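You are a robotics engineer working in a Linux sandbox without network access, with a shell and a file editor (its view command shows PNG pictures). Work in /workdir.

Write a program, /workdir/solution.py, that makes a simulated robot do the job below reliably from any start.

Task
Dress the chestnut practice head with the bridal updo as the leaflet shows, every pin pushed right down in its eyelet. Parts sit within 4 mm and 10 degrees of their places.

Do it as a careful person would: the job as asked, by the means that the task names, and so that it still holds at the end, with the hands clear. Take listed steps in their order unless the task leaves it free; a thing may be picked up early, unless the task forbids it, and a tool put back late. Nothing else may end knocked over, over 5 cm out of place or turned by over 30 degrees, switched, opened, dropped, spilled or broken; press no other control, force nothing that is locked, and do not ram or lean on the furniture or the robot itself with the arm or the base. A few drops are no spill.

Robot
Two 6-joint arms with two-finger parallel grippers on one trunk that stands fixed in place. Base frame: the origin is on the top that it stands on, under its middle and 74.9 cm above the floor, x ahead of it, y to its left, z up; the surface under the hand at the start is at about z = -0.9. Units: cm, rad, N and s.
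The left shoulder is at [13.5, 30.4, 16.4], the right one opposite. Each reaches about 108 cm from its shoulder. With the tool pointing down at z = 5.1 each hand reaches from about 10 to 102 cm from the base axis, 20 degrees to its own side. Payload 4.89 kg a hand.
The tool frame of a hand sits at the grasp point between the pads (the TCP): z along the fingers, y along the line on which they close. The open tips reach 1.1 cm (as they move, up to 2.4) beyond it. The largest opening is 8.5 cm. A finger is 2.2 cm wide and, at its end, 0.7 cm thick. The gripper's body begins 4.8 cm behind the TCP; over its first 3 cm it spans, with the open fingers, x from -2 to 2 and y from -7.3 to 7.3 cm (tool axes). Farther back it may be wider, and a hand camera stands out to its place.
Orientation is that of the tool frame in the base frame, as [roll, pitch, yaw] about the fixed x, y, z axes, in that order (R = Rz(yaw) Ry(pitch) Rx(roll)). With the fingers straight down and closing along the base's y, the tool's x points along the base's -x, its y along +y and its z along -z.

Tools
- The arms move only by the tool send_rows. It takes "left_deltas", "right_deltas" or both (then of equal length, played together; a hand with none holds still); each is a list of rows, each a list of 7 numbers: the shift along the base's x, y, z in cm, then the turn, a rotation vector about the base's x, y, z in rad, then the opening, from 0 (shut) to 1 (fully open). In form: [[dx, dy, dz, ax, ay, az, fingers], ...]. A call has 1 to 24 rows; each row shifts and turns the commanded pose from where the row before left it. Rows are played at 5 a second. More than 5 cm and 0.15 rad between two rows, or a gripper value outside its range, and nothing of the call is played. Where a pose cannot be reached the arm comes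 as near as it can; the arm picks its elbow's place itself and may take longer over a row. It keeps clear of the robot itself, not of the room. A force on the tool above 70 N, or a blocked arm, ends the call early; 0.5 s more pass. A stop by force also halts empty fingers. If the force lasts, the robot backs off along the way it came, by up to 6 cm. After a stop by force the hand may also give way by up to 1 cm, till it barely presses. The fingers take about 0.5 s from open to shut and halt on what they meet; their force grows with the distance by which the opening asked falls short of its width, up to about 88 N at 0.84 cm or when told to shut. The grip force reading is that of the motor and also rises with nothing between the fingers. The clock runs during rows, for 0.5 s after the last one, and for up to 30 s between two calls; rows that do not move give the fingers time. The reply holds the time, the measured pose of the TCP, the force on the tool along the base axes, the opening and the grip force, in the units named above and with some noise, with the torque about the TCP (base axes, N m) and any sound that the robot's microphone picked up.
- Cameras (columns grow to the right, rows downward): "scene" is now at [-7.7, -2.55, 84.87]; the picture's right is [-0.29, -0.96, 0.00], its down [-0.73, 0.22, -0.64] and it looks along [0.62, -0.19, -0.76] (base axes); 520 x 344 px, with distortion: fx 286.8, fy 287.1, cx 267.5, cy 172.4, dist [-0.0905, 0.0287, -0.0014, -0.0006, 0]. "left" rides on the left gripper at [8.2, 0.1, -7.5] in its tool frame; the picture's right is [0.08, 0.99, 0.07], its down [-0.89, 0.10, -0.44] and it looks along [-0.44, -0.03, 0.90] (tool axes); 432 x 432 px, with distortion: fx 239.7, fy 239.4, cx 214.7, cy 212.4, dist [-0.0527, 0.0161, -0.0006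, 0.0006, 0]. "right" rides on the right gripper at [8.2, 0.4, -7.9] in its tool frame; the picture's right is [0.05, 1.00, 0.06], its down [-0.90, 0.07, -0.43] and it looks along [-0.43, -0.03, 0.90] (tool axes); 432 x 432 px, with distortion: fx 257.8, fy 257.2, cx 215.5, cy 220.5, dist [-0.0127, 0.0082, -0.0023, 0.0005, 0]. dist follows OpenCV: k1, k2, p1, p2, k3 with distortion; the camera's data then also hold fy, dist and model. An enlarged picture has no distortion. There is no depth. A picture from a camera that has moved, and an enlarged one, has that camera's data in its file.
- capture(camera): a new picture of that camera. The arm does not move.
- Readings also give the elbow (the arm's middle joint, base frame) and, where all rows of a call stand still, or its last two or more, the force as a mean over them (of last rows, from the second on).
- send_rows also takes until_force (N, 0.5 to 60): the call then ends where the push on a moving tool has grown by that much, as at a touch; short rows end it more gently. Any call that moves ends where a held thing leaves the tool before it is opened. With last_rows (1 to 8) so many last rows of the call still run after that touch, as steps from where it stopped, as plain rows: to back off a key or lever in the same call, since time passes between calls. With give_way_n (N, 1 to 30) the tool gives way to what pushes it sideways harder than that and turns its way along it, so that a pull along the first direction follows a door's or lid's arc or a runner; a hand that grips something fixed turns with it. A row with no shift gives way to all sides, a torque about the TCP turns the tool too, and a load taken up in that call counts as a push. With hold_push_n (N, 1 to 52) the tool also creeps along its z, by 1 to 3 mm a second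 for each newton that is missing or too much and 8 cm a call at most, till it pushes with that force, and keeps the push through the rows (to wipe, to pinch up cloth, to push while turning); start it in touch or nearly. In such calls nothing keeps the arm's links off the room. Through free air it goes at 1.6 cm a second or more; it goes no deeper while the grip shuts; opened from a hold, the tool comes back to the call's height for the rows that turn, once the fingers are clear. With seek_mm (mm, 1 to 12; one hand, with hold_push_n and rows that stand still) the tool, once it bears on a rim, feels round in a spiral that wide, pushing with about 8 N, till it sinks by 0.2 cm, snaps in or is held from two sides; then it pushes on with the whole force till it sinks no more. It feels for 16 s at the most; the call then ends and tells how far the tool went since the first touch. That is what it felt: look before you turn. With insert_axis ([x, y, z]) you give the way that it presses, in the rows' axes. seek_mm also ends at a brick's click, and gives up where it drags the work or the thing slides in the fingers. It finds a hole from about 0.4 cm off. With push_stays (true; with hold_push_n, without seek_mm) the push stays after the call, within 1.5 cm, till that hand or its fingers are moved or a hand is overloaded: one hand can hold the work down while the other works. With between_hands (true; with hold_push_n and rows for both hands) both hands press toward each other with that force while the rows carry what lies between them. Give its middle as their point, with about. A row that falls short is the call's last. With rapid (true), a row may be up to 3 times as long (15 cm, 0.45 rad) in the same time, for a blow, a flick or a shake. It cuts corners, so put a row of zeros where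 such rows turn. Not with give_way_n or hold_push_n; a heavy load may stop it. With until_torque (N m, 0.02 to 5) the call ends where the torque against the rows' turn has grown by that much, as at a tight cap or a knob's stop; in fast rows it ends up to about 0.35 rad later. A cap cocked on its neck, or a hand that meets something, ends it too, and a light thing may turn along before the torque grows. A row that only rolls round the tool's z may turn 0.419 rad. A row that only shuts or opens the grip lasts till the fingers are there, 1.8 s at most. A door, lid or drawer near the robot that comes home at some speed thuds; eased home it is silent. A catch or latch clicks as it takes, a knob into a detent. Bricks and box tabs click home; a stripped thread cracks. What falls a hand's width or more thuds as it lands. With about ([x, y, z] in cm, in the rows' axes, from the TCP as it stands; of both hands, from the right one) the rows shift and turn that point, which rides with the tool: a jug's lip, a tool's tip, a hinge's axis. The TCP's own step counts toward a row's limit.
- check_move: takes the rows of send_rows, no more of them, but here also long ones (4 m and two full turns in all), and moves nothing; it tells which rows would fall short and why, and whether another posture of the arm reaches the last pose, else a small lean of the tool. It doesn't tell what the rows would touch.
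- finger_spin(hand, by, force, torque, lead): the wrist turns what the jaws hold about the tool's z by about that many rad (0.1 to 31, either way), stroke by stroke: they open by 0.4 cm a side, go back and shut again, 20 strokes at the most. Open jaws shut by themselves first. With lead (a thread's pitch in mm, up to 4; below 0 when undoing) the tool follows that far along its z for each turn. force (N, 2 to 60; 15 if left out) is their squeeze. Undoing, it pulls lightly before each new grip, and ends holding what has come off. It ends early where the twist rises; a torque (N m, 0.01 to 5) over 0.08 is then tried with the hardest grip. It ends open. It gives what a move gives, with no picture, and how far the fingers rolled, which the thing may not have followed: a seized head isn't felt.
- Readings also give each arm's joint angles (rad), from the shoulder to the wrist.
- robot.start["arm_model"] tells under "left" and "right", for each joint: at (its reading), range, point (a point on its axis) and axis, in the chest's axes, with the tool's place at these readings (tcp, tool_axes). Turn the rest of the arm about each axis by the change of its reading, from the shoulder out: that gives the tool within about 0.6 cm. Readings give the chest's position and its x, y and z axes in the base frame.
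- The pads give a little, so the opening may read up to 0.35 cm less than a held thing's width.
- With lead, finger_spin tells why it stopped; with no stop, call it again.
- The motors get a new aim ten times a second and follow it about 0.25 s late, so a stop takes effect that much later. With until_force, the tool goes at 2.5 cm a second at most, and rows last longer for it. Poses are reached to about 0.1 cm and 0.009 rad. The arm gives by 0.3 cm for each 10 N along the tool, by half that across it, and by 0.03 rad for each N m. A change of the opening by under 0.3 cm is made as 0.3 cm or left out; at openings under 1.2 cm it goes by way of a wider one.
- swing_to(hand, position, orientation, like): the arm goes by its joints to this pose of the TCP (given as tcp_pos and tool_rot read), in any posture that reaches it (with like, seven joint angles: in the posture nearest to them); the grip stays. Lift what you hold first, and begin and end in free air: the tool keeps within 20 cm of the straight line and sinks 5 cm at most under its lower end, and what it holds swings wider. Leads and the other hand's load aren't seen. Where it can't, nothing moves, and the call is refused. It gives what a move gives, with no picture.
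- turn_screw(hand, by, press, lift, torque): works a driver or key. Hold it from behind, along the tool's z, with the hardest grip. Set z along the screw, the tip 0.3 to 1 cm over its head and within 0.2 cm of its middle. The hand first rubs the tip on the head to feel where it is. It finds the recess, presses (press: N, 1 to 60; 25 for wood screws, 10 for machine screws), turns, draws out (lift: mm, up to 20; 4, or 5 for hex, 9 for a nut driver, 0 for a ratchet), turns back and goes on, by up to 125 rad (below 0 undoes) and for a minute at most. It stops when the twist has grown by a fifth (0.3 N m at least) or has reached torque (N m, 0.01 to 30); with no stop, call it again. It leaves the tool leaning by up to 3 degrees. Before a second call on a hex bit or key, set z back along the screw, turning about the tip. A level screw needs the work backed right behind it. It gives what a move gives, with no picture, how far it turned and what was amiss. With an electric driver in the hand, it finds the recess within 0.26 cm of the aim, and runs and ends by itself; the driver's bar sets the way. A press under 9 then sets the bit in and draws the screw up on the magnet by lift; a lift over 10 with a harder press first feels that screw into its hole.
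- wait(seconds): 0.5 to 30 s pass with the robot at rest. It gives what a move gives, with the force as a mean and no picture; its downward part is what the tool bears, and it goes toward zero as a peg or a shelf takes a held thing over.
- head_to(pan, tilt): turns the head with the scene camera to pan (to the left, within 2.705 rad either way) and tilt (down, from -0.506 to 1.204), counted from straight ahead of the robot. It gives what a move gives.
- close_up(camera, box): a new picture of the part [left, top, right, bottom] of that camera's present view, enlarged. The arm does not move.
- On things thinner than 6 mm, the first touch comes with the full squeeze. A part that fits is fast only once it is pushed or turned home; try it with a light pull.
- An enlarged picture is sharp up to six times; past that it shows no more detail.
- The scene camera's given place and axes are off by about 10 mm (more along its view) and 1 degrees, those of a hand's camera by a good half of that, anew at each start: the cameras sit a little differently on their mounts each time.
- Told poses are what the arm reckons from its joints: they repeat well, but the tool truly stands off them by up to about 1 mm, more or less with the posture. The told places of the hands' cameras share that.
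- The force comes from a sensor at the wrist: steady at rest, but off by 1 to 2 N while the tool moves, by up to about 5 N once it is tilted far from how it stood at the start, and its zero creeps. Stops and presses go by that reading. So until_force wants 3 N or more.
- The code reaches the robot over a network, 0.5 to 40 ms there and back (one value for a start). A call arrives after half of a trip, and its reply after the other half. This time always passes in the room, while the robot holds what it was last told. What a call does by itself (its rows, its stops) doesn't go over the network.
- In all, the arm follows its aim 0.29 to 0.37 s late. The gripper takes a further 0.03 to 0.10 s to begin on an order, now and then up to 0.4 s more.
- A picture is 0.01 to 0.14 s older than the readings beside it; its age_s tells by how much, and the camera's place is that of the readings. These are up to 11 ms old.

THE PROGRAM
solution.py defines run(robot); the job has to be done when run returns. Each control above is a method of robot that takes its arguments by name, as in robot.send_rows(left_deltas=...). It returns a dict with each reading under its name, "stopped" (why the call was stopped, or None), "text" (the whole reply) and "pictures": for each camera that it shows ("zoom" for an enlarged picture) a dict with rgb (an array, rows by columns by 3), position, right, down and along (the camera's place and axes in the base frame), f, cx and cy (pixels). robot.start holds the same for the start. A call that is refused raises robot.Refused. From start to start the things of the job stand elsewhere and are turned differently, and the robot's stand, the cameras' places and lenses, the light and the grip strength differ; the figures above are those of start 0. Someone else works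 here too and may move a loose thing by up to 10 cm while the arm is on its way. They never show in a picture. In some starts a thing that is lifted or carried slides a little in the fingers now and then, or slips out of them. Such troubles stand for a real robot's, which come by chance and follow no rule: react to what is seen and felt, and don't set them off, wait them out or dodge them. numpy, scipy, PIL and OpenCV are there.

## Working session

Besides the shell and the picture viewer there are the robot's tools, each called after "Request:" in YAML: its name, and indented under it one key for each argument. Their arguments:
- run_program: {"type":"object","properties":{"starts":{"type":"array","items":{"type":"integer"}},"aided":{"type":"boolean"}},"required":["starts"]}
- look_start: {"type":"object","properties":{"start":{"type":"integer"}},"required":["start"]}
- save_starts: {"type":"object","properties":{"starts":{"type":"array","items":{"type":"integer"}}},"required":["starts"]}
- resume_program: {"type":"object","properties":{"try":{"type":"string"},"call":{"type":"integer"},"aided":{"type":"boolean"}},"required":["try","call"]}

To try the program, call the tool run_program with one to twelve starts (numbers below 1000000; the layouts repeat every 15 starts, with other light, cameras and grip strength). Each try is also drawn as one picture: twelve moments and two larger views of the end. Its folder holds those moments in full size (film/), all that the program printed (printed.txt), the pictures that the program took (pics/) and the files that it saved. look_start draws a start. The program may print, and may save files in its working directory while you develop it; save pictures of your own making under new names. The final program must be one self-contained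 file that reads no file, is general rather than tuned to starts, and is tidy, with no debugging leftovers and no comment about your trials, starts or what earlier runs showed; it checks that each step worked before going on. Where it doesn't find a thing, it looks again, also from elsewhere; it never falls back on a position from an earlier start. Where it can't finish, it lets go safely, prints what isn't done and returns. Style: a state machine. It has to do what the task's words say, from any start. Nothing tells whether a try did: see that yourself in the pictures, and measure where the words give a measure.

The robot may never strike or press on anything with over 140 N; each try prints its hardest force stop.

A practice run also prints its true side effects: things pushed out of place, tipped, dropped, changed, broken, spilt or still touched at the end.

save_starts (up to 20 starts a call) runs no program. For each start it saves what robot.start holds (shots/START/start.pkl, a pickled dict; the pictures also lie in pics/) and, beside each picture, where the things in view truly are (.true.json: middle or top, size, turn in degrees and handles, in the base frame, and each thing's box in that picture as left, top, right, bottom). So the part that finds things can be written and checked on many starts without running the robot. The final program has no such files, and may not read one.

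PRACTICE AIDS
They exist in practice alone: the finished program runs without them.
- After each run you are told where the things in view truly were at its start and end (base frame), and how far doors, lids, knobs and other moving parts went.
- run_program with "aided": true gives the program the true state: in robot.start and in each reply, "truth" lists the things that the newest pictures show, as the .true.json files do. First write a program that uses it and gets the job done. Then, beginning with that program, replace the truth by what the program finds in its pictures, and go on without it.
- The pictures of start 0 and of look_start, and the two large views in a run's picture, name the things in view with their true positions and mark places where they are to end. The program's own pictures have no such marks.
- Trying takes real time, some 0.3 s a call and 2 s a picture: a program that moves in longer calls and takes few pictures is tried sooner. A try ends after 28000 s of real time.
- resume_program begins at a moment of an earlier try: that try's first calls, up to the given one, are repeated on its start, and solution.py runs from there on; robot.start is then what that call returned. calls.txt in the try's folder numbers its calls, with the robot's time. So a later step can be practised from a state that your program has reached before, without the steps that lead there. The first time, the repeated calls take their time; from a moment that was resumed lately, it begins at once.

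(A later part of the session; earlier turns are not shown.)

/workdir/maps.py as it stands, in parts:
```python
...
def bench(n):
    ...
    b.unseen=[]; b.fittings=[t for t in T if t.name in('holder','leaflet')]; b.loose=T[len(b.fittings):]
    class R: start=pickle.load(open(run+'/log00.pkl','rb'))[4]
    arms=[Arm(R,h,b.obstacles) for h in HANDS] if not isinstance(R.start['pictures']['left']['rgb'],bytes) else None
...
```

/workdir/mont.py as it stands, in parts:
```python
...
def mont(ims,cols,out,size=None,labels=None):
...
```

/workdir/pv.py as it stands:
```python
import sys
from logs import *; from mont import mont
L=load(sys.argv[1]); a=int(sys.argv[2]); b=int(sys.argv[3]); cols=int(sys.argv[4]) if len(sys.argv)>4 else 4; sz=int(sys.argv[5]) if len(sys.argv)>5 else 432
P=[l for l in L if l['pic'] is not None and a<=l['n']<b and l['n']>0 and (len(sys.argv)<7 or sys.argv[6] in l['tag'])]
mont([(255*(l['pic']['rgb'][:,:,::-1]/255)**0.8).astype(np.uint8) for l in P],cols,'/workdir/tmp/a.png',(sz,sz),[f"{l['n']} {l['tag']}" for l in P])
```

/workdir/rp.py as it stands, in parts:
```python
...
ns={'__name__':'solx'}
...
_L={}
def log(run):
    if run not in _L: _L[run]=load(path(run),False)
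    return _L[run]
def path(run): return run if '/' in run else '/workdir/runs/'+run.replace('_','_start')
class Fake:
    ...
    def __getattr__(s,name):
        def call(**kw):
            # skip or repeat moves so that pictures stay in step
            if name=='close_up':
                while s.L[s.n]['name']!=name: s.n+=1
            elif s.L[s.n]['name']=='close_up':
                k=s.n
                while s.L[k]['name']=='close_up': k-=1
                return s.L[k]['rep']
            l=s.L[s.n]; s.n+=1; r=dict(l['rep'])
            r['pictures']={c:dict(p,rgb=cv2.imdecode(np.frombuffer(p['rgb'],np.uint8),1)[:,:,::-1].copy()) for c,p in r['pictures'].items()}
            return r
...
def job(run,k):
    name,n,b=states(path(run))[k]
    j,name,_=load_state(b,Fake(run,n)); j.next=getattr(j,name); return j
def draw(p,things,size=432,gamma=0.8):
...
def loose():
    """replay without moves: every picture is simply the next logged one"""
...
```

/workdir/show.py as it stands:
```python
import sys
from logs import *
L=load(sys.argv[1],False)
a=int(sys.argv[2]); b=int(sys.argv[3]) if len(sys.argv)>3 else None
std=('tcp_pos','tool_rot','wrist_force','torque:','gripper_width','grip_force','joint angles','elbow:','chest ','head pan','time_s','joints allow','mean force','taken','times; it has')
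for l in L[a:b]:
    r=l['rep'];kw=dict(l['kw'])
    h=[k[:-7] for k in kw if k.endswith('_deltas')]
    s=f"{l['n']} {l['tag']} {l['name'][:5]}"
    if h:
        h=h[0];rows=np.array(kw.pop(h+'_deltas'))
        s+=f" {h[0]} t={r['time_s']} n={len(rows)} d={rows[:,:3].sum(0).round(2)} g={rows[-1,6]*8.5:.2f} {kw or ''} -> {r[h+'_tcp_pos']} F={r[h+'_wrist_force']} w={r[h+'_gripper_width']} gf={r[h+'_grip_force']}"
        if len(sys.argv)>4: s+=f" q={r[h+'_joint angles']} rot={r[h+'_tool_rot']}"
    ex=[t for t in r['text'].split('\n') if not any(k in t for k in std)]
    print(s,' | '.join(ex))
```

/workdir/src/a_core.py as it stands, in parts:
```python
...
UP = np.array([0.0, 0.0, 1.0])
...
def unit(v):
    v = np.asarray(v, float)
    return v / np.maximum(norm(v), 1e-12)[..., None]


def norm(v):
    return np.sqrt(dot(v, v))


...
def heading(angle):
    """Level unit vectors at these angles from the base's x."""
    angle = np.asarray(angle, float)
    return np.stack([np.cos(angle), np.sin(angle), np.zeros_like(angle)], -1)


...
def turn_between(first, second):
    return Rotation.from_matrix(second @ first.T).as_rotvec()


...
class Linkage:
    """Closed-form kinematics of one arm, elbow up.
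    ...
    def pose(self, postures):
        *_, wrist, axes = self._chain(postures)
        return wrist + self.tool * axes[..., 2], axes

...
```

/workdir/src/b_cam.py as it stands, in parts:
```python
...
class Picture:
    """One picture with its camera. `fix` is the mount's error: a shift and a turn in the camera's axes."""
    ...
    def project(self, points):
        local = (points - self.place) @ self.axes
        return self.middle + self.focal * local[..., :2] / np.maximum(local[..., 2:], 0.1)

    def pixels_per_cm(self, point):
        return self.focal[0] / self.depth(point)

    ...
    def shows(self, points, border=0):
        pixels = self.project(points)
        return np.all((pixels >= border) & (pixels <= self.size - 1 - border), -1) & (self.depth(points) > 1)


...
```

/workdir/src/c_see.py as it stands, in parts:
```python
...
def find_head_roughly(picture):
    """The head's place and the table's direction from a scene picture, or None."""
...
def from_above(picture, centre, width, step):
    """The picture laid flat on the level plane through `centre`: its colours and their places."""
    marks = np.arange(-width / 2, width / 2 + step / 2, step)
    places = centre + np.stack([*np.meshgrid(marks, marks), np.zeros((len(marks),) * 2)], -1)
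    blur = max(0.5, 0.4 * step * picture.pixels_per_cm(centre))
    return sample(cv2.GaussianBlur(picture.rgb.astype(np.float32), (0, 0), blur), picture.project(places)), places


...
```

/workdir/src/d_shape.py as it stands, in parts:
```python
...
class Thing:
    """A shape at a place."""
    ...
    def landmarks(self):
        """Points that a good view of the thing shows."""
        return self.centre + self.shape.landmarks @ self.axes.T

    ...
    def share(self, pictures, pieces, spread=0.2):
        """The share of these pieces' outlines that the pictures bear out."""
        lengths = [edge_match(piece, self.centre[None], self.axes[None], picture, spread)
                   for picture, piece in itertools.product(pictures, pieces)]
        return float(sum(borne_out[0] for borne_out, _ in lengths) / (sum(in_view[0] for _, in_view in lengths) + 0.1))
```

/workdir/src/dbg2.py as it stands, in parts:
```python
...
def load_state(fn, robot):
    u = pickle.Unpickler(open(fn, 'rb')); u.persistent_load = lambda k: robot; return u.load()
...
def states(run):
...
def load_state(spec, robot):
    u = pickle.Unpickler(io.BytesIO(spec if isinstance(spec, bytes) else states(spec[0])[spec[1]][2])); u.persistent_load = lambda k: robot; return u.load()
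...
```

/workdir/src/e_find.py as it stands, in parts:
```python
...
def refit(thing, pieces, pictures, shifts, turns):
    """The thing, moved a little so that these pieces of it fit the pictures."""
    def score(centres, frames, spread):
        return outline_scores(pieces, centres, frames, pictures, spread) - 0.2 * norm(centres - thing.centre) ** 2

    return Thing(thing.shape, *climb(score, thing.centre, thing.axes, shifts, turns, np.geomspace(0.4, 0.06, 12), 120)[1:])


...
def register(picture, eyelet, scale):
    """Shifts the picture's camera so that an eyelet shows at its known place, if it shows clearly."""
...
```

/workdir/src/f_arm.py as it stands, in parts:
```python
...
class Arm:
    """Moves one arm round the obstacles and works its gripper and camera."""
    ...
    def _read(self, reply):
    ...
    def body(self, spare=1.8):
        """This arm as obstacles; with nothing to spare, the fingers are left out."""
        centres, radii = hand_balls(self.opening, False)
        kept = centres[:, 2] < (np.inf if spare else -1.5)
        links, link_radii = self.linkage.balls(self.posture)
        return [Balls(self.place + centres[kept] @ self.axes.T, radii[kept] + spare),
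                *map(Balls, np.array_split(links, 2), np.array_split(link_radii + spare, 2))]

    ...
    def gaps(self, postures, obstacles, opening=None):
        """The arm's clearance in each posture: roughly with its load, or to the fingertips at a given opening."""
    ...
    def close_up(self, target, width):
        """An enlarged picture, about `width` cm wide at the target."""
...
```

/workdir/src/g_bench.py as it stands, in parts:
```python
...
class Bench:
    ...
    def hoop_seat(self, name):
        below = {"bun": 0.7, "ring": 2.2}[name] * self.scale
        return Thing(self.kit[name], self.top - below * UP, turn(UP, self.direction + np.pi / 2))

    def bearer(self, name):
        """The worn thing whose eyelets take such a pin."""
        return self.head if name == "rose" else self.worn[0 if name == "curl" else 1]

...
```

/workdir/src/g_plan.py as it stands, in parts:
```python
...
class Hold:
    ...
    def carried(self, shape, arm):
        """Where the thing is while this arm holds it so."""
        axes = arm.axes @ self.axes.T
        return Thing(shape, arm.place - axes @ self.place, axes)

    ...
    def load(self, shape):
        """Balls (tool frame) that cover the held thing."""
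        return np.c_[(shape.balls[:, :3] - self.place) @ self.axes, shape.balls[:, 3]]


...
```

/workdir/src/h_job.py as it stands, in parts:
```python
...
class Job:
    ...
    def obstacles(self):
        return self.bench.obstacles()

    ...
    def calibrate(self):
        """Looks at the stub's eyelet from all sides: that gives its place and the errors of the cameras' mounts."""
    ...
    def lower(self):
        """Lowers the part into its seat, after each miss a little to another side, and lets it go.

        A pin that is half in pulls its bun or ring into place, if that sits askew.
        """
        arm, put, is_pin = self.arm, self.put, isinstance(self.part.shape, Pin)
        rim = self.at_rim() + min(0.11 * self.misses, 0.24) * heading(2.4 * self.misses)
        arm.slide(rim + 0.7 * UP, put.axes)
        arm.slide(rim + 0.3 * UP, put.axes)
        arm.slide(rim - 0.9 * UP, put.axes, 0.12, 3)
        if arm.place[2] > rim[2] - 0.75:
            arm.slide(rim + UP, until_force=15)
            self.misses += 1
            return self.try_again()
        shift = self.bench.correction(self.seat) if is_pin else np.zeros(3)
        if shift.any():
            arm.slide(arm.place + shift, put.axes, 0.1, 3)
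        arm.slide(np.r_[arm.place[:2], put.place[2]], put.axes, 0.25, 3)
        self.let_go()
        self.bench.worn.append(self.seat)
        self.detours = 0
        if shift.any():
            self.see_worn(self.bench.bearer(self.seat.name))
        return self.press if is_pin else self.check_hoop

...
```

View /workdir/tmp/a.png

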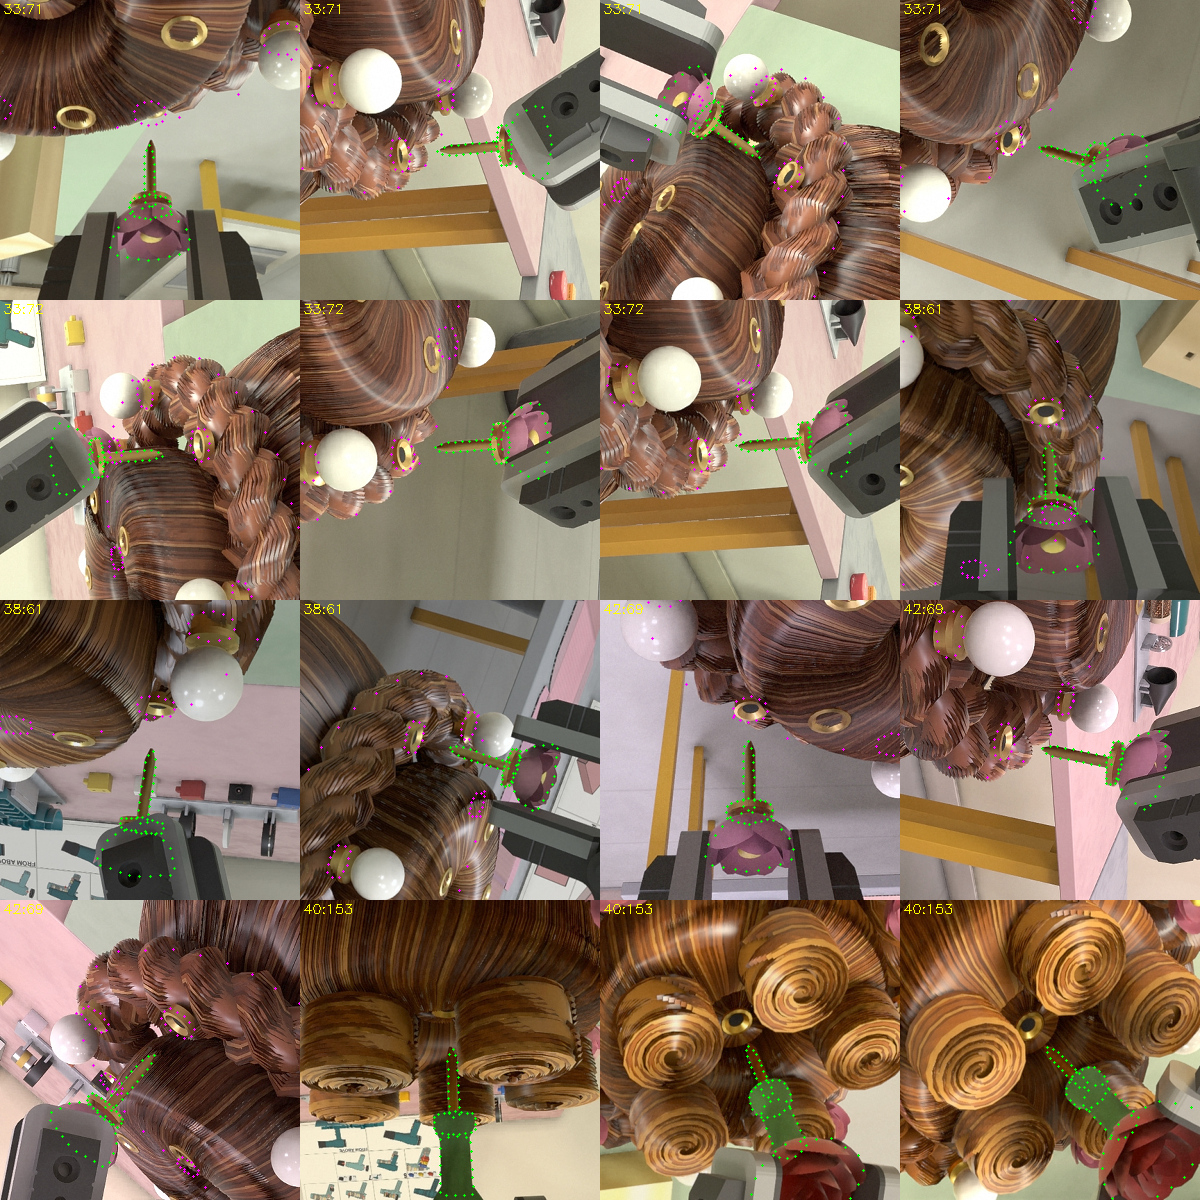

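```bash
cd /workdir && python show.py runs/040_start40 1046 1050 | cut -c1-170; python show.py runs/040_start37 618 622 | cut -c1-170; python show.py runs/040_start37 634 638 | cut -c1-170; cat src/c_see.py | sed -n '/^def find_head_roughly/,$p'
```

```text
1046 154 lower send_ r t=1769.1 n=2 d=[ 0.03 -0.12 -0.33] g=2.04 {'until_force': 5.0} -> [75.34, 15.13, 28.66] F=[1.8, 1.7, 2.2] w=2.81 gf=27.8 
1047 154 lower send_ r t=1770.0 n=1 d=[ 0.05 -0.09 -0.43] g=2.04 {'until_force': 5.0} -> [75.43, 15.02, 28.21] F=[2.1, 1.3, 2.3] w=2.81 gf=27.9 
1048 154 lower send_ r t=1771.7 n=10 d=[-0.04  0.02 -1.18] g=2.04 {'until_force': 3} -> [75.45, 15.04, 27.91] F=[1.7, 2.3, 3.0] w=2.81 gf=28.3 stopped in row 6 (right han
1049 154 lower send_ r t=1773.0 n=3 d=[-0.06  0.    1.02] g=2.04 {'until_force': 15} -> [75.35, 15.02, 28.96] F=[2.1, 1.8, 1.5] w=2.81 gf=28.4 
618 86 lower send_ l t=1013.0 n=2 d=[ 0.   -0.11 -0.35] g=1.07 {'until_force': 5.0} -> [80.25, 17.46, 25.69] F=[0.4, -0.4, 0.0] w=1.8 gf=32.7 
619 86 lower send_ l t=1013.8 n=1 d=[-0.04  0.1  -0.36] g=1.07 {'until_force': 5.0} -> [80.12, 17.6, 25.34] F=[0.2, -1.1, 0.6] w=1.8 gf=32.7 
620 86 lower send_ l t=1015.9 n=11 d=[ 0.09 -0.04 -1.21] g=1.07 {'until_force': 3} -> [80.21, 17.59, 24.84] F=[0.4, -0.7, 0.9] w=1.8 gf=32.8 stopped in row 8 (left hand):
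621 86 lower send_ l t=1017.1 n=3 d=[ 0.   -0.03  1.19] g=1.07 {'until_force': 15} -> [80.18, 17.58, 26.03] F=[0.1, -1.0, -0.5] w=1.8 gf=32.7 
634 88 lower send_ l t=1034.7 n=4 d=[-0.15  0.26 -0.42] g=1.07 {'until_force': 5.0} -> [80.07, 17.88, 25.6] F=[0.7, -0.3, 0.8] w=1.8 gf=32.8 
635 88 lower send_ l t=1035.5 n=1 d=[-0.04 -0.03 -0.39] g=1.07 {'until_force': 5.0} -> [80.05, 17.77, 25.17] F=[0.6, 0.8, 1.3] w=1.8 gf=33.1 
636 88 lower send_ l t=1037.5 n=10 d=[-0.02  0.08 -1.16] g=1.07 {'until_force': 3} -> [80.09, 17.82, 24.86] F=[0.3, 0.2, 1.1] w=1.8 gf=32.8 stopped in row 7 (left hand): 
637 88 lower send_ l t=1038.7 n=3 d=[-0.06  0.03  1.05] g=1.07 {'until_force': 15} -> [80.01, 17.87, 25.91] F=[0.5, 0.2, 0.7] w=1.8 gf=33.1 
def find_head_roughly(picture):
    """The head's place and the table's direction from a scene picture, or None."""
    tone = tones(picture)
    ground = picture.on_plane(pixel_grid(picture), np.zeros(3))
    ahead = (ground[..., 0] > 30) & (ground[..., 0] < 100) & (np.abs(ground[..., 1]) < 50)
    tone -= commonest_green(tone[ahead])
    top = largest_patch(opened(norm(tone[..., :2]) < 0.1, 3) & (norm(ground) < 150))
    direction = wrap(np.radians(cv2.minAreaRect(ground[top][:, :2].astype(np.float32))[2]), np.pi / 2)

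    hair = closed((tone[..., 0] > 0.35) & (tone[..., 2] < -0.2), 5).astype(np.float32)
    black = (tone[..., 2] < -0.8).astype(np.float32)
    x, y = grid(np.arange(50, 110, 0.5), np.arange(-50, 50, 0.5))
    places = np.stack([x, y, np.zeros_like(x)], 1)[:, None]
    cap = np.vstack([heading(np.pi + np.linspace(-1.6, 1.6, 9)) * radius + height * UP
                     for radius, height in ((2, 20.5), (5, 20.0), (7, 18.5), (8, 16.5))])
    foot = heading(np.pi + np.linspace(-1.3, 1.3, 9)) * 5.5 + 0.5 * UP
    scores = sample(hair, picture.project(places + cap)).mean(1) + sample(black, picture.project(places + foot)).mean(1)
    if scores.max() < 1.3:
        return None
    return places[scores > scores.max() - 0.08, 0].mean(0), direction


# ---------------------------------------------------------------- eyelets

def from_above(picture, centre, width, step):
    """The picture laid flat on the level plane through `centre`: its colours and their places."""
    marks = np.arange(-width / 2, width / 2 + step / 2, step)
    places = centre + np.stack([*np.meshgrid(marks, marks), np.zeros((len(marks),) * 2)], -1)
    blur = max(0.5, 0.4 * step * picture.pixels_per_cm(centre))
    return sample(cv2.GaussianBlur(picture.rgb.astype(np.float32), (0, 0), blur), picture.project(places)), places


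def brassiness(rgb):
    """High on brass, low on hair."""
    return np.log(rgb + 6) @ np.array([-1.0, 2.0, -0.3], np.float32)


def eyelet_scores(rgb, step, radius):
    """How much each place of a flat picture looks like the middle of an eyelet."""
    marks = np.arange(-int(1.7 * radius / step), int(1.7 * radius / step) + 1) * step / radius
    x, y = np.meshgrid(marks, marks)
    r, brass = np.hypot(x, y), brassiness(rgb)

    def mean_over(mask):
        return cv2.filter2D(brass, -1, (mask / mask.sum()).astype(np.float32))

    hole = mean_over(r < 0.4)
    sectors = []
    for angle in np.arange(6) * np.pi / 3:
        sector = np.abs(wrap(np.arctan2(y, x) - angle)) < 0.6
        rim = mean_over(sector & (r > 0.62) & (r < 0.98))
        sectors.append(np.minimum(rim - mean_over(sector & (r > 1.15) & (r < 1.6)), rim - hole))
    return np.sort(sectors, 0)[:4].mean(0)


def eyelet_rim(picture, centre, radius):
    """The middle and radius of the rim near `centre`, on its level plane, or None."""
    spokes = heading(np.arange(48) * np.pi / 24)
    brass = brassiness(cv2.GaussianBlur(picture.rgb.astype(np.float32), (0, 0), 0.6))
    for spread in (0.35, 0.15):
        radii = radius * np.arange(0.5, 1.5, 0.02)
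        falls = -ndimage.gaussian_filter1d(sample(brass, picture.project(centre + spokes[:, None] * radii[:, None])),
                                           2.5, axis=1, order=1, mode="nearest")
        found = radii[np.argmax(np.where(np.abs(radii / radius - 1) < spread, falls, -1), 1)]
        fit = optimize.least_squares(lambda c: spokes[:, :2] @ c[:2] + c[2] - found, [0, 0, np.median(found)],
                                     loss="cauchy", f_scale=0.02)
        centre, radius = centre + [*fit.x[:2], 0], fit.x[2]
    return (centre, radius) if np.mean(np.abs(fit.fun) < 0.035) > 0.55 else None


def find_eyelet(picture, near, width):
    """The eyelet that shows best within a square round `near`: its middle on that level, or None."""
    rgb, places = from_above(picture, near, width, 0.05)
    radii = EYELET_RADIUS * np.array([0.8, 0.9, 1.0, 1.12, 1.25])
    scores = np.array([eyelet_scores(rgb, 0.05, radius) for radius in radii]) * picture.shows(places, 8)
    size, *at = np.unravel_index(scores.argmax(), scores.shape)
    rim = eyelet_rim(picture, places[tuple(at)], radii[size]) if scores.max() > 0.15 else None
    return None if rim is None else rim[0]


class MountFit:
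    """Finds a hand camera's mounting error, and one fixed point, from many views of that point."""
    SPREAD = np.array([0.5, 0.5, 0.8, 0.012, 0.012, 0.012, 5.0, 5.0, 5.0])
    NOISE = 0.03

    def __init__(self, point):
        self.guess = np.r_[np.zeros(6), point]
        self.fix, self.point = np.zeros(6), point
        self.covariance = np.diag(self.SPREAD ** 2)
        self.views, self.misses = [], np.zeros(0)

    def _errors(self, values):
        errors = [(values - self.guess) / self.SPREAD]
        for picture, pixel in self.views:
            picture.correct(values[:6])
            errors.append((picture.project(values[6:]) - pixel) / picture.pixels_per_cm(values[6:]) / self.NOISE)
        return np.concatenate(errors)

    def add(self, picture, pixel):
        self.views.append((picture, pixel))
        fit = optimize.least_squares(self._errors, np.r_[self.fix, self.point], x_scale=self.SPREAD,
                                     loss="soft_l1", f_scale=2.5)
        self.fix, self.point = fit.x[:6], fit.x[6:]
        self.covariance = np.linalg.inv(fit.jac.T @ fit.jac)
        self.misses = norm(self._errors(fit.x)[9:].reshape(-1, 2)) * self.NOISE

    def gain(self, eyes, eye_axes):
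        """How much a view from each of these camera poses would tell."""
        local = np.einsum("ni,nij->nj", self.point - eyes, eye_axes)
        ray = unit(local)
        slopes = np.concatenate([np.broadcast_to(-np.eye(3), eye_axes.shape), np.cross(np.eye(3), local[:, None]),
                                 eye_axes.transpose(0, 2, 1)], -1)
        slopes = (np.eye(3) - ray[:, :, None] * ray[:, None]) @ slopes / self.NOISE
        return np.linalg.slogdet(np.eye(3) + slopes @ self.covariance @ slopes.transpose(0, 2, 1))[1]
```

```bash
cd /workdir && cat > t21.py <<'E'
from rp import *
import sys
ims=[];lab=[]
for a in sys.argv[2:]:
    s,k=a.split(':'); run=sys.argv[1]+'_'+s; k=int(k); S=states(path(run))
    j=job(run,k); L=log(run); h=j.hold.carried(j.part.shape,j.arm); ey=j.seat.centre+h.shape.collar*UP
    for v in j.views:
        c=v.project(ey+1.2*UP); r=2.0*v.pixels_per_cm(ey); big=draw(v,[h],1296); k3=1296/v.size[0]
        for x in v.project(ey+.47*j.bench.scale*heading(np.arange(12)*np.pi/6)): cv2.circle(big,tuple(int(q) for q in (x+.5)*k3),2,(255,0,255),-1)
        ims.append(cv2.getRectSubPix(big,(int(2*r*k3),)*2,tuple(float(x) for x in c*k3))); lab.append(a)
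    n=[n for n in range(S[k][1],S[k+1][1]) if L[n]['kw'].get('until_force')==3][0]
    j.arm._read(L[n]['rep']); h=j.hold.carried(j.part.shape,j.arm)
    print(a,'tip-eyelet',h.centre+h.shape.bottom*h.axis-ey,'axis',h.axis,'stop',bool(j.arm.stopped),'dF',np.array(L[n]['rep'][j.arm.hand+'_wrist_force'])-L[n+1]['rep'][j.arm.hand+'_wrist_force'],'gap %.2f'%j.arm.gaps(j.arm.posture[None],j.bench.obstacles(),j.arm.opening)[0], ey)
mont(ims[:16],4,'tmp/a.png',(300,300),lab[:16])
E
python t21.py 040 40:150 40:152 37:86 37:88 37:91 40:154 40:156 40:158; tail -8 runs/040_start40/trace.txt | cut -c1-150
```

```text
40:150 tip-eyelet [ 0.01  0.03 -0.47] axis [-0. -0.  1.] stop True dF [1.  0.2 1. ] gap 0.87 [75.26 16.53 21.78]
40:152 tip-eyelet [-0.08  0.03 -0.16] axis [0.01 0.   1.  ] stop True dF [ 1.4 -0.6  0.4] gap 1.00 [75.26 16.53 21.78]
37:86 tip-eyelet [-0.01  0.05 -0.19] axis [ 0. -0.  1.] stop True dF [0.3 0.3 1.4] gap 0.59 [80.14 17.65 20.52]
37:88 tip-eyelet [-0.    0.04 -0.05] axis [-0.  0.  1.] stop True dF [-0.2  0.   0.4] gap 0.81 [80.14 17.65 20.52]
37:91 tip-eyelet [-0.01 -0.2  -0.23] axis [-0.01 -0.    1.  ] stop True dF [0.5 0.2 0.9] gap 0.42 [80.14 17.65 20.52]
40:154 tip-eyelet [ 0.08 -0.22 -0.02] axis [ 0. -0.  1.] stop True dF [-0.4  0.5  1.5] gap 1.00 [75.26 16.53 21.78]
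40:156 tip-eyelet [ 0.09  0.21 -0.08] axis [0.01 0.   1.  ] stop True dF [ 0.6 -1.1  1.2] gap 1.00 [75.26 16.53 21.78]
40:158 tip-eyelet [-0.17 -0.04 -0.09] axis [-0.01 -0.    1.  ] stop True dF [1.2 0.2 0.8] gap 1.00 [75.26 16.53 21.78]
[165] pick n=1090 t=1844.2 cpu=0.1 w 2.81 of 2.84 gf 27.9
[166] carry n=1099 t=1856.3 cpu=0.1 
[167] align n=1102 t=1874.5 cpu=0.7 
[168] align n=1113 t=None cpu=0.9 off [-0.04  0.04  2.73] axis [-0.    0.01  1.  ] short 0.62 shares [0.06 0.02 0.01 0.09]
[169] lower n=1125 t=1900.0 cpu=0.0 
[170] press n=1131 t=1908.3 cpu=0.1 proud 0.02
[171] inspect n=1135 t=1908.3 cpu=0.0 rose [59.62  1.32  1.07] [ 0.83 -0.48  0.3 ]
[172] finish n=1135 t=1918.8 cpu=0.0 
```

View /workdir/tmp/a.png

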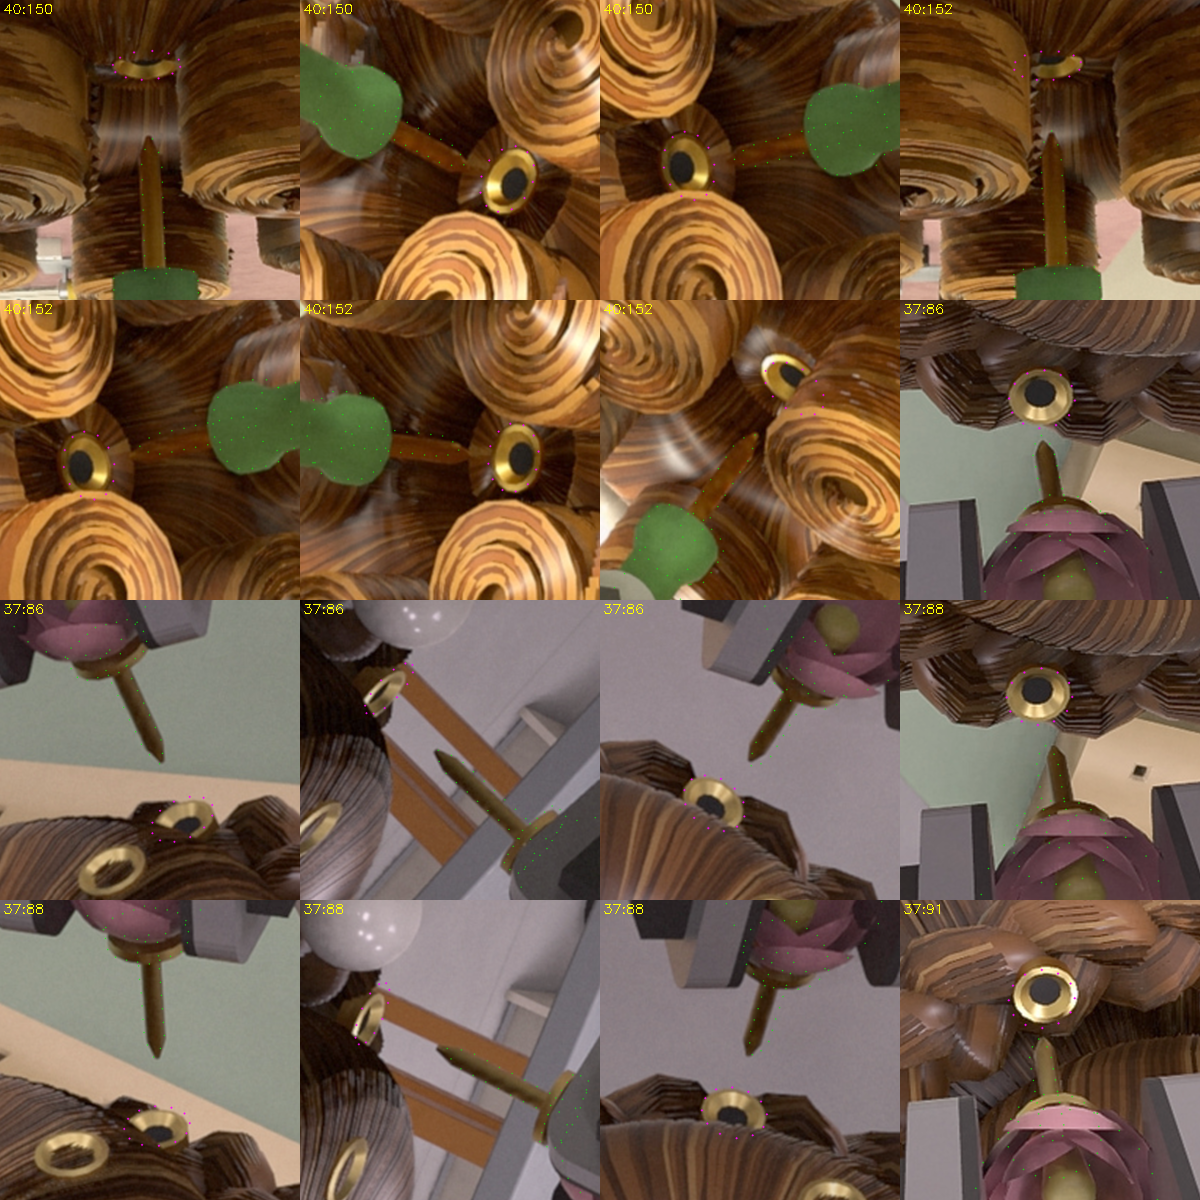

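```bash
cd /workdir
cat > t22.py <<'E'
from rp import *
import rp,glob
for d in sorted(glob.glob('runs/040_start*')+glob.glob('runs/036_start*')):
    run=d[5:].replace('start',''); S=states(path(run)); H={}
    for k in sorted(S):
        if S[k][0]=='press' and k+1 in S:
            j,_,_=load_state(S[k+1][2],None); b=j.bench; s=j.seat
            nom=b.top[2] if s.name=='rose' else b.hoop_seat(b.bearer(s.name).name).landmarks()[0,2]
            H.setdefault(s.name,[]).append(s.centre[2]+s.shape.collar+j.proud-nom)
    print(run,'s %.3f'%b.scale,'seen bun %.2f ring %.2f'%tuple(h.centre[2]-b.hoop_seat(h.name).centre[2] for h in b.worn[:2]),' '.join('%s %.2f+-%.2f'%(n,np.mean(v),np.std(v)) for n,v in H.items()))
E
python t22.py; python pv.py runs/040_start39 3 56 6 220
```

```text
036_19 s 0.998 seen bun 0.18 ring 0.15 pearl 0.03+-0.02 blossom 0.06+-0.03 curl 0.09+-0.04 rose 0.02+-0.00
036_25 s 0.962 seen bun 0.11 ring 0.17 pearl 0.05+-0.01 blossom 0.09+-0.02 curl 0.07+-0.04 rose -0.03+-0.00
036_28 s 0.936 seen bun 0.08 ring 0.10 pearl 0.02+-0.02 blossom 0.05+-0.01 curl 0.08+-0.05 rose 0.01+-0.00
036_29 s 1.036 seen bun 0.04 ring 0.06 pearl 0.04+-0.02 blossom 0.06+-0.01 curl 0.06+-0.00
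036_30 s 0.937 seen bun 0.13 ring 0.13 pearl 0.09+-0.02 blossom 0.12+-0.01 curl 0.01+-0.02 rose -0.08+-0.00
036_31 s 1.028 seen bun 0.18 ring 0.13 pearl -0.02+-0.02 blossom 0.02+-0.02 curl 0.14+-0.03 rose -0.06+-0.00
036_32 s 1.068 seen bun 0.18 ring 0.14 pearl -0.03+-0.03 blossom -0.01+-0.02 curl 0.11+-0.08 rose 0.04+-0.00
036_36 s 1.078 seen bun 0.13 ring 0.17 pearl -0.01+-0.02 blossom 0.01+-0.02 curl 0.16+-0.02 rose 0.06+-0.00
040_33 s 0.942 seen bun 0.17 ring 0.24 pearl 0.05+-0.01 blossom 0.08+-0.03 curl 0.02+-0.02 rose -0.06+-0.00
040_34 s 1.000 seen bun 0.13 ring 0.10 pearl 0.00+-0.02 blossom 0.02+-0.02 curl 0.07+-0.07 rose 0.00+-0.00
040_37 s 0.934 seen bun 0.10 ring 0.17 pearl 0.02+-0.00 blossom 0.04+-0.01 curl 0.12+-0.03 rose 0.07+-0.00
040_38 s 1.057 seen bun -0.02 ring 0.13 pearl -0.09+-0.00 blossom -0.05+-0.01 curl 0.07+-0.10 rose -0.15+-0.00
040_39 s 1.050 seen bun 0.05 ring -0.01 pearl -0.01+-0.01 blossom 0.02+-0.01 curl 0.09+-0.04 rose -0.01+-0.00
040_40 s 0.961 seen bun 0.05 ring 0.18 pearl -0.00+-0.01 blossom 0.02+-0.00 curl 0.07+-0.06 rose 0.02+-0.00
040_41 s 1.082 seen bun 0.18 ring 0.07 pearl -0.00+-0.01 blossom 0.02+-0.03 curl 0.10+-0.03 rose 0.04+-0.00
040_42 s 1.037 seen bun 0.07 ring 0.13 pearl 0.02+-0.01 blossom 0.06+-0.03 curl 0.09+-0.04 rose 0.00+-0.00
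```

View /workdir/tmp/a.png

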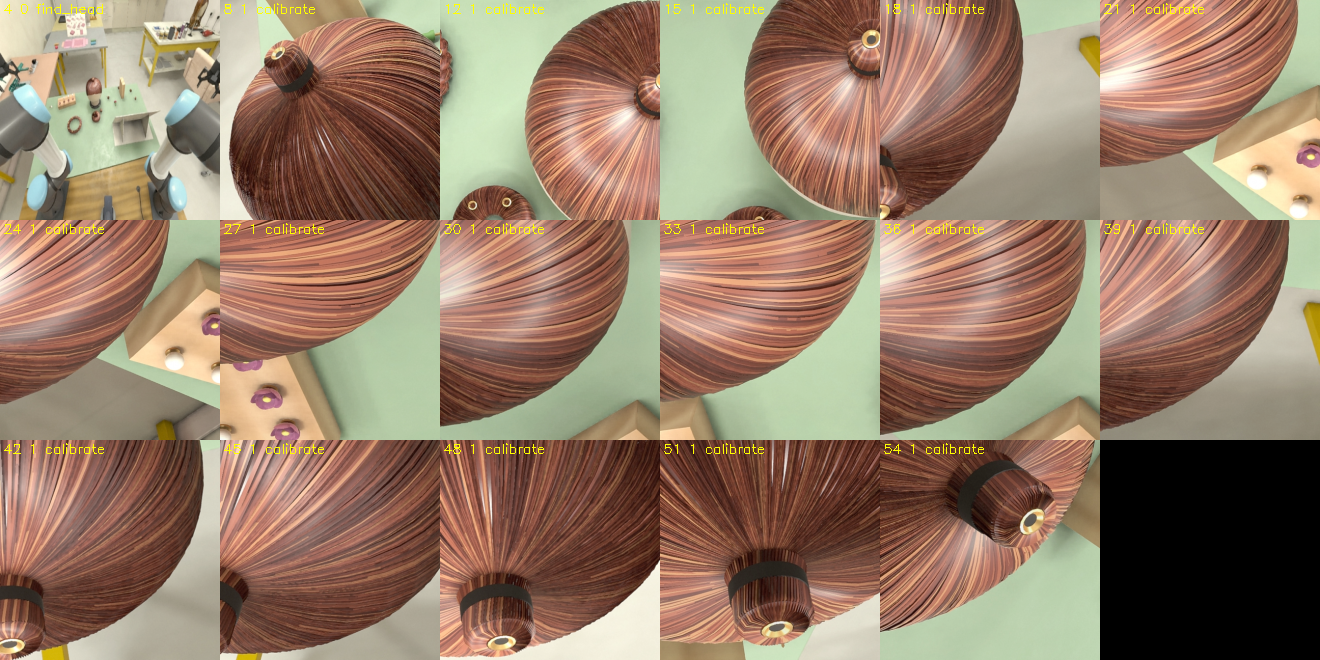

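```bash
cd /workdir && cat > t23.py <<'E'
from rp import *
import rp,glob
D={}
for d in sorted(glob.glob('runs/0[34][046]_start*')):
    run=d[5:].replace('start',''); S=states(path(run))
    if len(S)<12 or run[4:] in D: continue
    j,_,_=load_state(S[11][2],None)
    with open(d+'/log00.pkl','rb') as f:
        while True:
            r=pickle.load(f)
            if r[2]=='capture': break
    p=r[4]['pictures']['scene']; D[run[4:]]=(dict(p,rgb=cv2.imdecode(np.frombuffer(p['rgb'],np.uint8),1)[:,:,::-1].copy()),j.bench.top,j.bench.scale,j.bench.direction)
pickle.dump(D,open('tmp/scenes.pkl','wb'))
for n,(p,top,s,dr) in D.items():
    f=find_head_roughly(Picture(p,np.zeros(6))); print(n,(f[0]-top)[:2],'%.2f %.0f |'%(s,np.degrees(f[1]-dr)),end=' ')
E
python t23.py; cat > t24.py <<'E'
from rp import *
import rp,glob
for d in sorted(glob.glob('runs/040_start*')):
    run=d[5:].replace('start',''); S=states(path(run))
    for k in sorted(S):
        if S[k][0]!='check_hoop': continue
        j,_,_=load_state(S[k+1][2],None); b=j.bench; h=j.seat; q=b.hoop_seat(h.name); ey=h.shape.pieces[1:]; V=j.views
        def sh(f): return '%s %.1f sh %.2f'%(f.centre-q.centre,np.degrees(turn_between(q.axes,f.axes))[2],f.share(V,ey))
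        o=[sh(h)]; P=[v.place for v in V]
        for v in V: register(v,b.top,b.scale)
        o+=[sh(refit(q,ey,V,[.3,.3,.3],[0,0,.05])),sh(refit(Thing(q.shape,q.centre+.08*UP,q.axes),ey,V,[.3,.3,0],[0,0,.05]))]
        print(run,h.name,' | '.join(o),'reg',np.array([norm(v.place-p) for v,p in zip(V,P)]),'el',np.array([np.arcsin(unit(v.place-b.top)[2]) for v in V]))
E
echo; python t24.py | sed 's/  */ /g'
```

```text
18 [-0.17  0.81] 0.94 -0 | 19 [-0.16  0.39] 1.00 1 | 21 [-0.38  3.33] 1.08 1 | 22 [1.41 0.85] 0.94 -12 | 23 [-0.04  0.83] 1.05 2 | 24 [-0.19  0.79] 1.05 -0 | 25 [3.15 3.3 ] 0.97 1 | 26 [-1.72 -1.64] 1.08 -2 | 27 [ 2.72 -0.44] 1.03 0 | 29 [ 1.77 -1.25] 1.04 0 | 31 [1.15 2.7 ] 1.03 -0 | 28 [-0.69  1.56] 0.94 -1 | 30 [1.98 0.84] 0.94 2 | 32 [-1.57  0.04] 1.07 0 | 36 [ 0.88 -1.03] 1.08 0 | 33 [-0.91 -2.18] 0.94 0 | 34 [ 1.93 -0.51] 1.00 -1 | 37 [-0.32  1.48] 0.93 -1 | 38 [-3.03 -3.92] 1.06 -1 | 39 [-2.3   3.15] 1.05 -1 | 40 [ 0.85 -1.42] 0.96 -1 | 41 [-1.61  0.05] 1.08 -1 | 42 [3.   1.07] 1.04 0 | 
040_33 bun [-0.03 -0.14 0.17] -1.3 sh 0.71 | [-0.07 -0.14 0.09] -1.0 sh 0.67 | [-0.06 -0.14 0.08] -0.9 sh 0.68 reg [0.1 0.11] el [1.16 0.91]
040_33 ring [0.08 0.18 0.24] -0.3 sh 0.77 | [0.09 0.19 0.26] -0.3 sh 0.79 | [0.1 0.19 0.08] -0.2 sh 0.74 reg [0. 0.] el [1.39 1.13]
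040_34 bun [-0.07 -0.14 0.13] -0.6 sh 0.82 | [-0.13 -0.14 0.02] -0.9 sh 0.74 | [-0.14 -0.12 0.08] -0.3 sh 0.72 reg [0.17 0.05] el [1.16 0.92]
040_34 ring [-0.03 -0.01 0.1 ] -1.0 sh 0.80 | [-0.04 -0.02 0.12] -1.0 sh 0.80 | [-0.05 -0. 0.08] -1.0 sh 0.80 reg [0. 0.] el [1.13 0.87]
040_37 bun [-0. 0.11 0.1 ] -0.8 sh 0.87 | [0. 0.1 0.03] -0.7 sh 0.85 | [0.01 0.07 0.08] -0.8 sh 0.85 reg [0.01 0.07] el [1.4 0.67]
040_37 ring [ 0.03 -0.13 0.17] -0.2 sh 0.85 | [ 0.01 -0.13 0.15] -0.4 sh 0.84 | [ 0.02 -0.12 0.08] -0.2 sh 0.81 reg [0. 0.] el [1.14 1.13]
040_38 bun [ 0.01 -0.07 -0.02] -0.4 sh 0.76 | [ 0.04 -0.02 0.07] -0.3 sh 0.77 | [ 0.04 -0.02 0.08] -0.3 sh 0.76 reg [0.1 0.03] el [0.68 0.93]
040_38 ring [ 0.23 -0.23 0.13] -0.6 sh 0.83 | [ 0.22 -0.28 0.04] -1.0 sh 0.80 | [ 0.25 -0.25 0.08] -0.6 sh 0.80 reg [0. 0.] el [1.13 1.13]
040_39 bun [-0.03 0.08 0.05] -1.2 sh 0.61 | [ 0. 0.06 -0.12] -0.7 sh 0.71 | [-0.12 0.05 0.08] -0.5 sh 0.60 reg [0.16 0.1 ] el [1.16 0.92]
040_39 ring [-0. 0.02 -0.01] 1.4 sh 0.66 | [0.03 0.05 0.09] 1.1 sh 0.66 | [-0.01 0.04 0.08] 1.4 sh 0.68 reg [0. 0.] el [1.13 1.13]
040_40 bun [-0.13 0.04 0.05] 1.2 sh 0.84 | [-0.13 0.08 0.1 ] 1.5 sh 0.82 | [-0.15 0.06 0.08] 1.4 sh 0.77 reg [0.06 0.01] el [1.41 0.67]
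040_40 ring [ 0.07 -0.1 0.18] 0.2 sh 0.85 | [ 0.05 -0.12 0.14] -0.1 sh 0.83 | [ 0.05 -0.13 0.08] -0.0 sh 0.82 reg [0. 0.] el [1.13 1.39]
040_41 bun [-0.14 -0.04 0.18] 0.5 sh 0.76 | [-0.18 0.04 0.06] 0.4 sh 0.75 | [-0.17 0.05 0.08] 0.5 sh 0.75 reg [0.02 0.1 ] el [1.16 0.92]
040_41 ring [-0.12 -0.07 0.07] 0.7 sh 0.78 | [-0.12 -0.07 0.06] 0.6 sh 0.76 | [-0.15 -0.07 0.08] 0.5 sh 0.79 reg [0. 0.] el [1.13 1.13]
040_42 bun [-0.15 -0.1 0.07] -0.5 sh 0.82 | [-0.15 -0.02 -0.04] -0.2 sh 0.82 | [-0.15 -0.1 0.08] -0.2 sh 0.80 reg [0.01 0.06] el [1.16 0.68]
040_42 ring [0.06 0.17 0.13] -1.1 sh 0.85 | [0.06 0.16 0.02] -1.1 sh 0.82 | [0.06 0.18 0.08] -1.3 sh 0.84 reg [0. 0.] el [1.13 1.13]
```

```bash
cd /workdir && cat > t25.py <<'E'
from rp import *
import rp,sys
loose()
es=ns['eyelet_scores']; fe=ns['find_eyelet']; M=[]; O=[]
ns['eyelet_scores']=lambda *a:(M.append(es(*a)),M[-1])[1]
def g(p,near,w):
    M.clear(); r=fe(p,near,w); _,pl=from_above(p,near,w,.05); sc=(np.array(M)*p.shows(pl,8)).max()
    O.append('%.2f%s'%(sc,'-' if r is None else '' if norm(p.project(r)-p.project(top))/p.pixels_per_cm(top)<1.6 else 'FALSE')); return r
ns['find_eyelet']=g
D=pickle.load(open('tmp/scenes.pkl','rb'))
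for run,k in (('040_39',1),('040_39',4),('040_39',7),('040_38',1),('040_40',1),('040_33',1),('036_25',1),('036_29',1),('040_42',1)):
    top=D[run[4:]][1]; j=job(run,k); O.clear()
    try: j.calibrate()
    except Exception as e: print(e)
    print(run,' '.join(O)); rp._L.clear()
E
python t25.py
```

```text
the left camera does not find the stub's eyelet
040_39 0.19FALSE 0.11- 0.16 0.06- 0.11- 0.09- 0.13- 0.08- 0.09- 0.08- 0.03- 0.08- 0.07- 0.15- 0.18- 0.57FALSE
the left camera does not find the stub's eyelet
040_39 0.17FALSE 0.54 0.20 0.29- 0.26- 0.11- 0.15- 0.14- 0.12- 0.10- 0.14- 0.16- 0.07- 0.06- 0.26 0.06-
the right camera does not find the stub's eyelet
040_39 0.48FALSE 0.55 0.47 0.40 0.58 0.59 0.58 0.56 0.53 0.48 0.37 0.47 0.54 0.45 0.53 0.53 0.59 0.68 0.20- -0.00- 0.00- -0.00- -0.00- -0.00- -0.00- -0.00-
040_38 0.56 0.55 0.56 0.46 0.55 0.63 0.61 0.55 0.61 0.50 0.43 0.49 0.50 0.55 0.40 0.41 0.69 0.56
040_40 0.56 0.61 0.41 0.66 0.65 0.64 0.58 0.67 0.66 0.59 0.41 0.60 0.45 0.70 0.41 0.82 0.58 0.64
040_33 0.51 0.30 0.55 0.49 0.54 0.52 0.48 0.51 0.49 0.48 0.47 0.56 0.41 0.35 0.53 0.52 0.56 0.53
036_25 0.59 0.59 0.46 0.68 0.71 0.46 0.60 0.61 0.62 0.53 0.60 0.68 0.52 0.65 0.49 0.50 0.60 0.72
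036_29 0.57 0.51 0.52 0.56 0.56 0.62 0.62 0.55 0.57 0.56 0.56 0.59 0.48 0.62 0.56 0.54 0.52 0.60
040_42 0.60 0.46 0.26 0.53 0.62 0.58 0.46 0.48 0.52 0.58 0.50 0.45 0.50 0.61 0.52 0.47 0.58 0.57
```

```bash
cd /workdir && cat > t26.py <<'E'
from rp import *
import time
for run,k in (('040_40',99),('040_42',98)):
    j=job(run,k); R=[]; rt=Arm._route
    def r2(s,goal,margin=1.5):
        t=time.time(); r=rt(s,goal,margin); O=s.surroundings()+s.partner.body()
        print(s.hand,s.posture,goal,s.gaps(np.stack([s.posture,goal]),O),r is not None,'%.1f'%(time.time()-t), s.linkage.pose(goal)[0]); return r
    Arm._route=r2
    try: j.next()
    except Setback as e: print(e)
    Arm._route=rt
print(Linkage.LOW,Linkage.HIGH)
loose()
for run,k in (('040_33',119),('040_33',123),('036_28',112)):
    j=job(run,k); p=j.arm.close_up(j.part.centre,8); t=j.part
    print(t.share([p],t.shape.bulk,.5),t.share([p],t.shape.pieces[:1]))
E
python t26.py; sed -n '/^class Linkage/,$p' src/a_core.py
```

```text
the left arm finds no free way
right [ 0.55  0.58  1.67  3.39 -0.71 -1.82] [-0.22  0.48  1.89  3.37  1.09 -2.27] [0.18 2.46] False 3.4 [ 73.8  -21.32  28.58]
the right arm finds no free way
[-1.7  -0.9   0.2  -1.05 -1.25 -2.9 ] [1.7  1.6  2.62 3.4  1.25 2.9 ]
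0.0 0.06456582817624705
0.06384940409493949 0.6911065287622573
0.0 0.0
class Linkage:
    """Closed-form kinematics of one arm, elbow up.

    A posture is (swing, shoulder, elbow, wrist pitch, wrist yaw, roll); all methods take many at once.
    """
    LOW = np.array([-1.7, -0.9, 0.2, -1.05, -1.25, -2.9])
    HIGH = np.array([1.7, 1.6, 2.62, 3.4, 1.25, 2.9])
    WEIGHT = np.array([3.0, 3.0, 1.5, 1.0, 1.0, 0.7])

    def __init__(self, model, chest):
        points, axes = np.array(model["point"]) + chest, unit(model["axis"])
        side, tool_z = axes[1], np.array(model["tool_axes"][2])
        self.base = points[0]
        self.upper_side, self.fore_side, self.wrist_side = (points[[1, 3, 5]] - self.base) @ side
        self.upper = norm(np.cross(points[3] - points[1], side))
        self.fore = norm(np.cross(points[4] - points[3], side))
        self.wrist = (points[6] - points[5]) @ unit(np.cross(tool_z, side))
        self.tool = (np.array(model["tcp"]) + chest - points[5]) @ tool_z

    def solve(self, places, axes):
        """Postures for tool poses, and which of them exist within the joints' ranges."""
        tool_z = axes[..., 2]
        wrist = places - self.tool * tool_z - self.base
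        swing = bearing(wrist) - np.arcsin(np.clip(self.wrist_side / norm(wrist[..., :2]), -1, 1))
        out, side = heading(swing), heading(swing + np.pi / 2)
        link = unit(np.cross(tool_z, side))
        end = wrist - self.wrist * link
        r, h = dot(end, out), end[..., 2]
        elbow = np.arccos(np.clip((r * r + h * h - self.upper ** 2 - self.fore ** 2)
                                  / (2 * self.upper * self.fore), -1, 1))
        shoulder = np.arctan2(r, h) - np.arctan2(self.fore * np.sin(elbow), self.upper + self.fore * np.cos(elbow))
        pitch = shoulder + elbow - np.arctan2(-link[..., 2], dot(link, out))
        postures = np.stack([swing, shoulder, elbow, pitch, np.arcsin(np.clip(dot(tool_z, side), -1, 1)),
                             np.arctan2(dot(axes[..., 1], link), -dot(axes[..., 0], link))], -1)
        return postures, np.all((postures > self.LOW) & (postures < self.HIGH), -1)

    def _chain(self, postures):
        swing, shoulder, elbow, pitch, yaw, roll = np.moveaxis(postures, -1, 0)[..., None]
        out, side = heading(swing[..., 0]), heading(swing[..., 0] + np.pi / 2)
        bend = shoulder + elbow
        middle = self.base + self.upper * (np.sin(shoulder) * out + np.cos(shoulder) * UP)
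        end = middle + self.fore * (np.sin(bend) * out + np.cos(bend) * UP)
        link = np.cos(bend - pitch) * out - np.sin(bend - pitch) * UP
        z = np.cos(yaw) * np.cross(side, link) + np.sin(yaw) * side
        x = -np.cos(roll) * link + np.sin(roll) * np.cross(link, z)
        wrist = end + self.wrist_side * side + self.wrist * link
        return side, middle, end, link, wrist, np.stack([x, np.cross(z, x), z], -1)

    def pose(self, postures):
        *_, wrist, axes = self._chain(postures)
        return wrist + self.tool * axes[..., 2], axes

    def balls(self, postures):
        """Balls that cover the links, with a little to spare."""
        side, middle, end, link, wrist, axes = self._chain(postures)
        inward = np.sign(self.wrist_side) * side
        upper, elbow = unit(middle - self.base), middle + self.upper_side * side
        balls = [(elbow - d * upper, 5.2) for d in np.linspace(6, 30, 10)] + [(elbow + d * upper, 8.3) for d in (-0.5, 2.5)]
        balls += [(elbow - 4 * upper + 5.9 * (np.cos(a) * np.cross(side, upper) + np.sin(a) * side), 3.0)
                  for a in np.linspace(-1, 1, 5)]
        balls += [(middle + d * inward, 6.5) for d in (0, 4)]
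        balls += [(middle + (end - middle) * t + self.fore_side * side, 4.1 if 0.2 < t < 0.8 else 5.9)
                  for t in np.linspace(0.1, 1.03, 14)]
        balls += [(end + d * inward, 5.0) for d in (-2.5, 5, 9)]
        balls += [(wrist - d * link, 5.0) for d in (4, 7, 10, 13)]
        balls += [(wrist + d * axes[..., 2], 5.0) for d in (-3, 0, 4, 8)]
        return np.stack([b[0] for b in balls], -2), np.array([b[1] for b in balls])

    def folded(self, postures):
        """Whether the hand comes too near its own forearm."""
        side, middle, end, _, wrist, axes = self._chain(postures)
        inward = np.sign(self.wrist_side) * side
        hand = np.array([(0, 0, -13, 4.4), (0, 5.1, -6.3, 2.3), (0, -5.1, -6.3, 2.3), (0, 4.6, -1, 1.3),
                         (0, -4.6, -1, 1.3), (8.7, 0, -8.6, 1.0)])
        points = wrist[:, None] + (hand[:, :3] + [0, 0, self.tool]) @ axes.transpose(0, 2, 1)
        near = np.zeros(len(postures), bool)
        for start, stop in ((middle, end), (end - 2.5 * inward, end + 9 * inward)):
            span, offset = (stop - start)[:, None], points - start[:, None]
            share = np.clip(dot(offset, span) / dot(span, span), 0, 1)
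            near |= np.any(norm(offset - share[..., None] * span) < hand[:, 3] + 7.6, 1)
        return near
```

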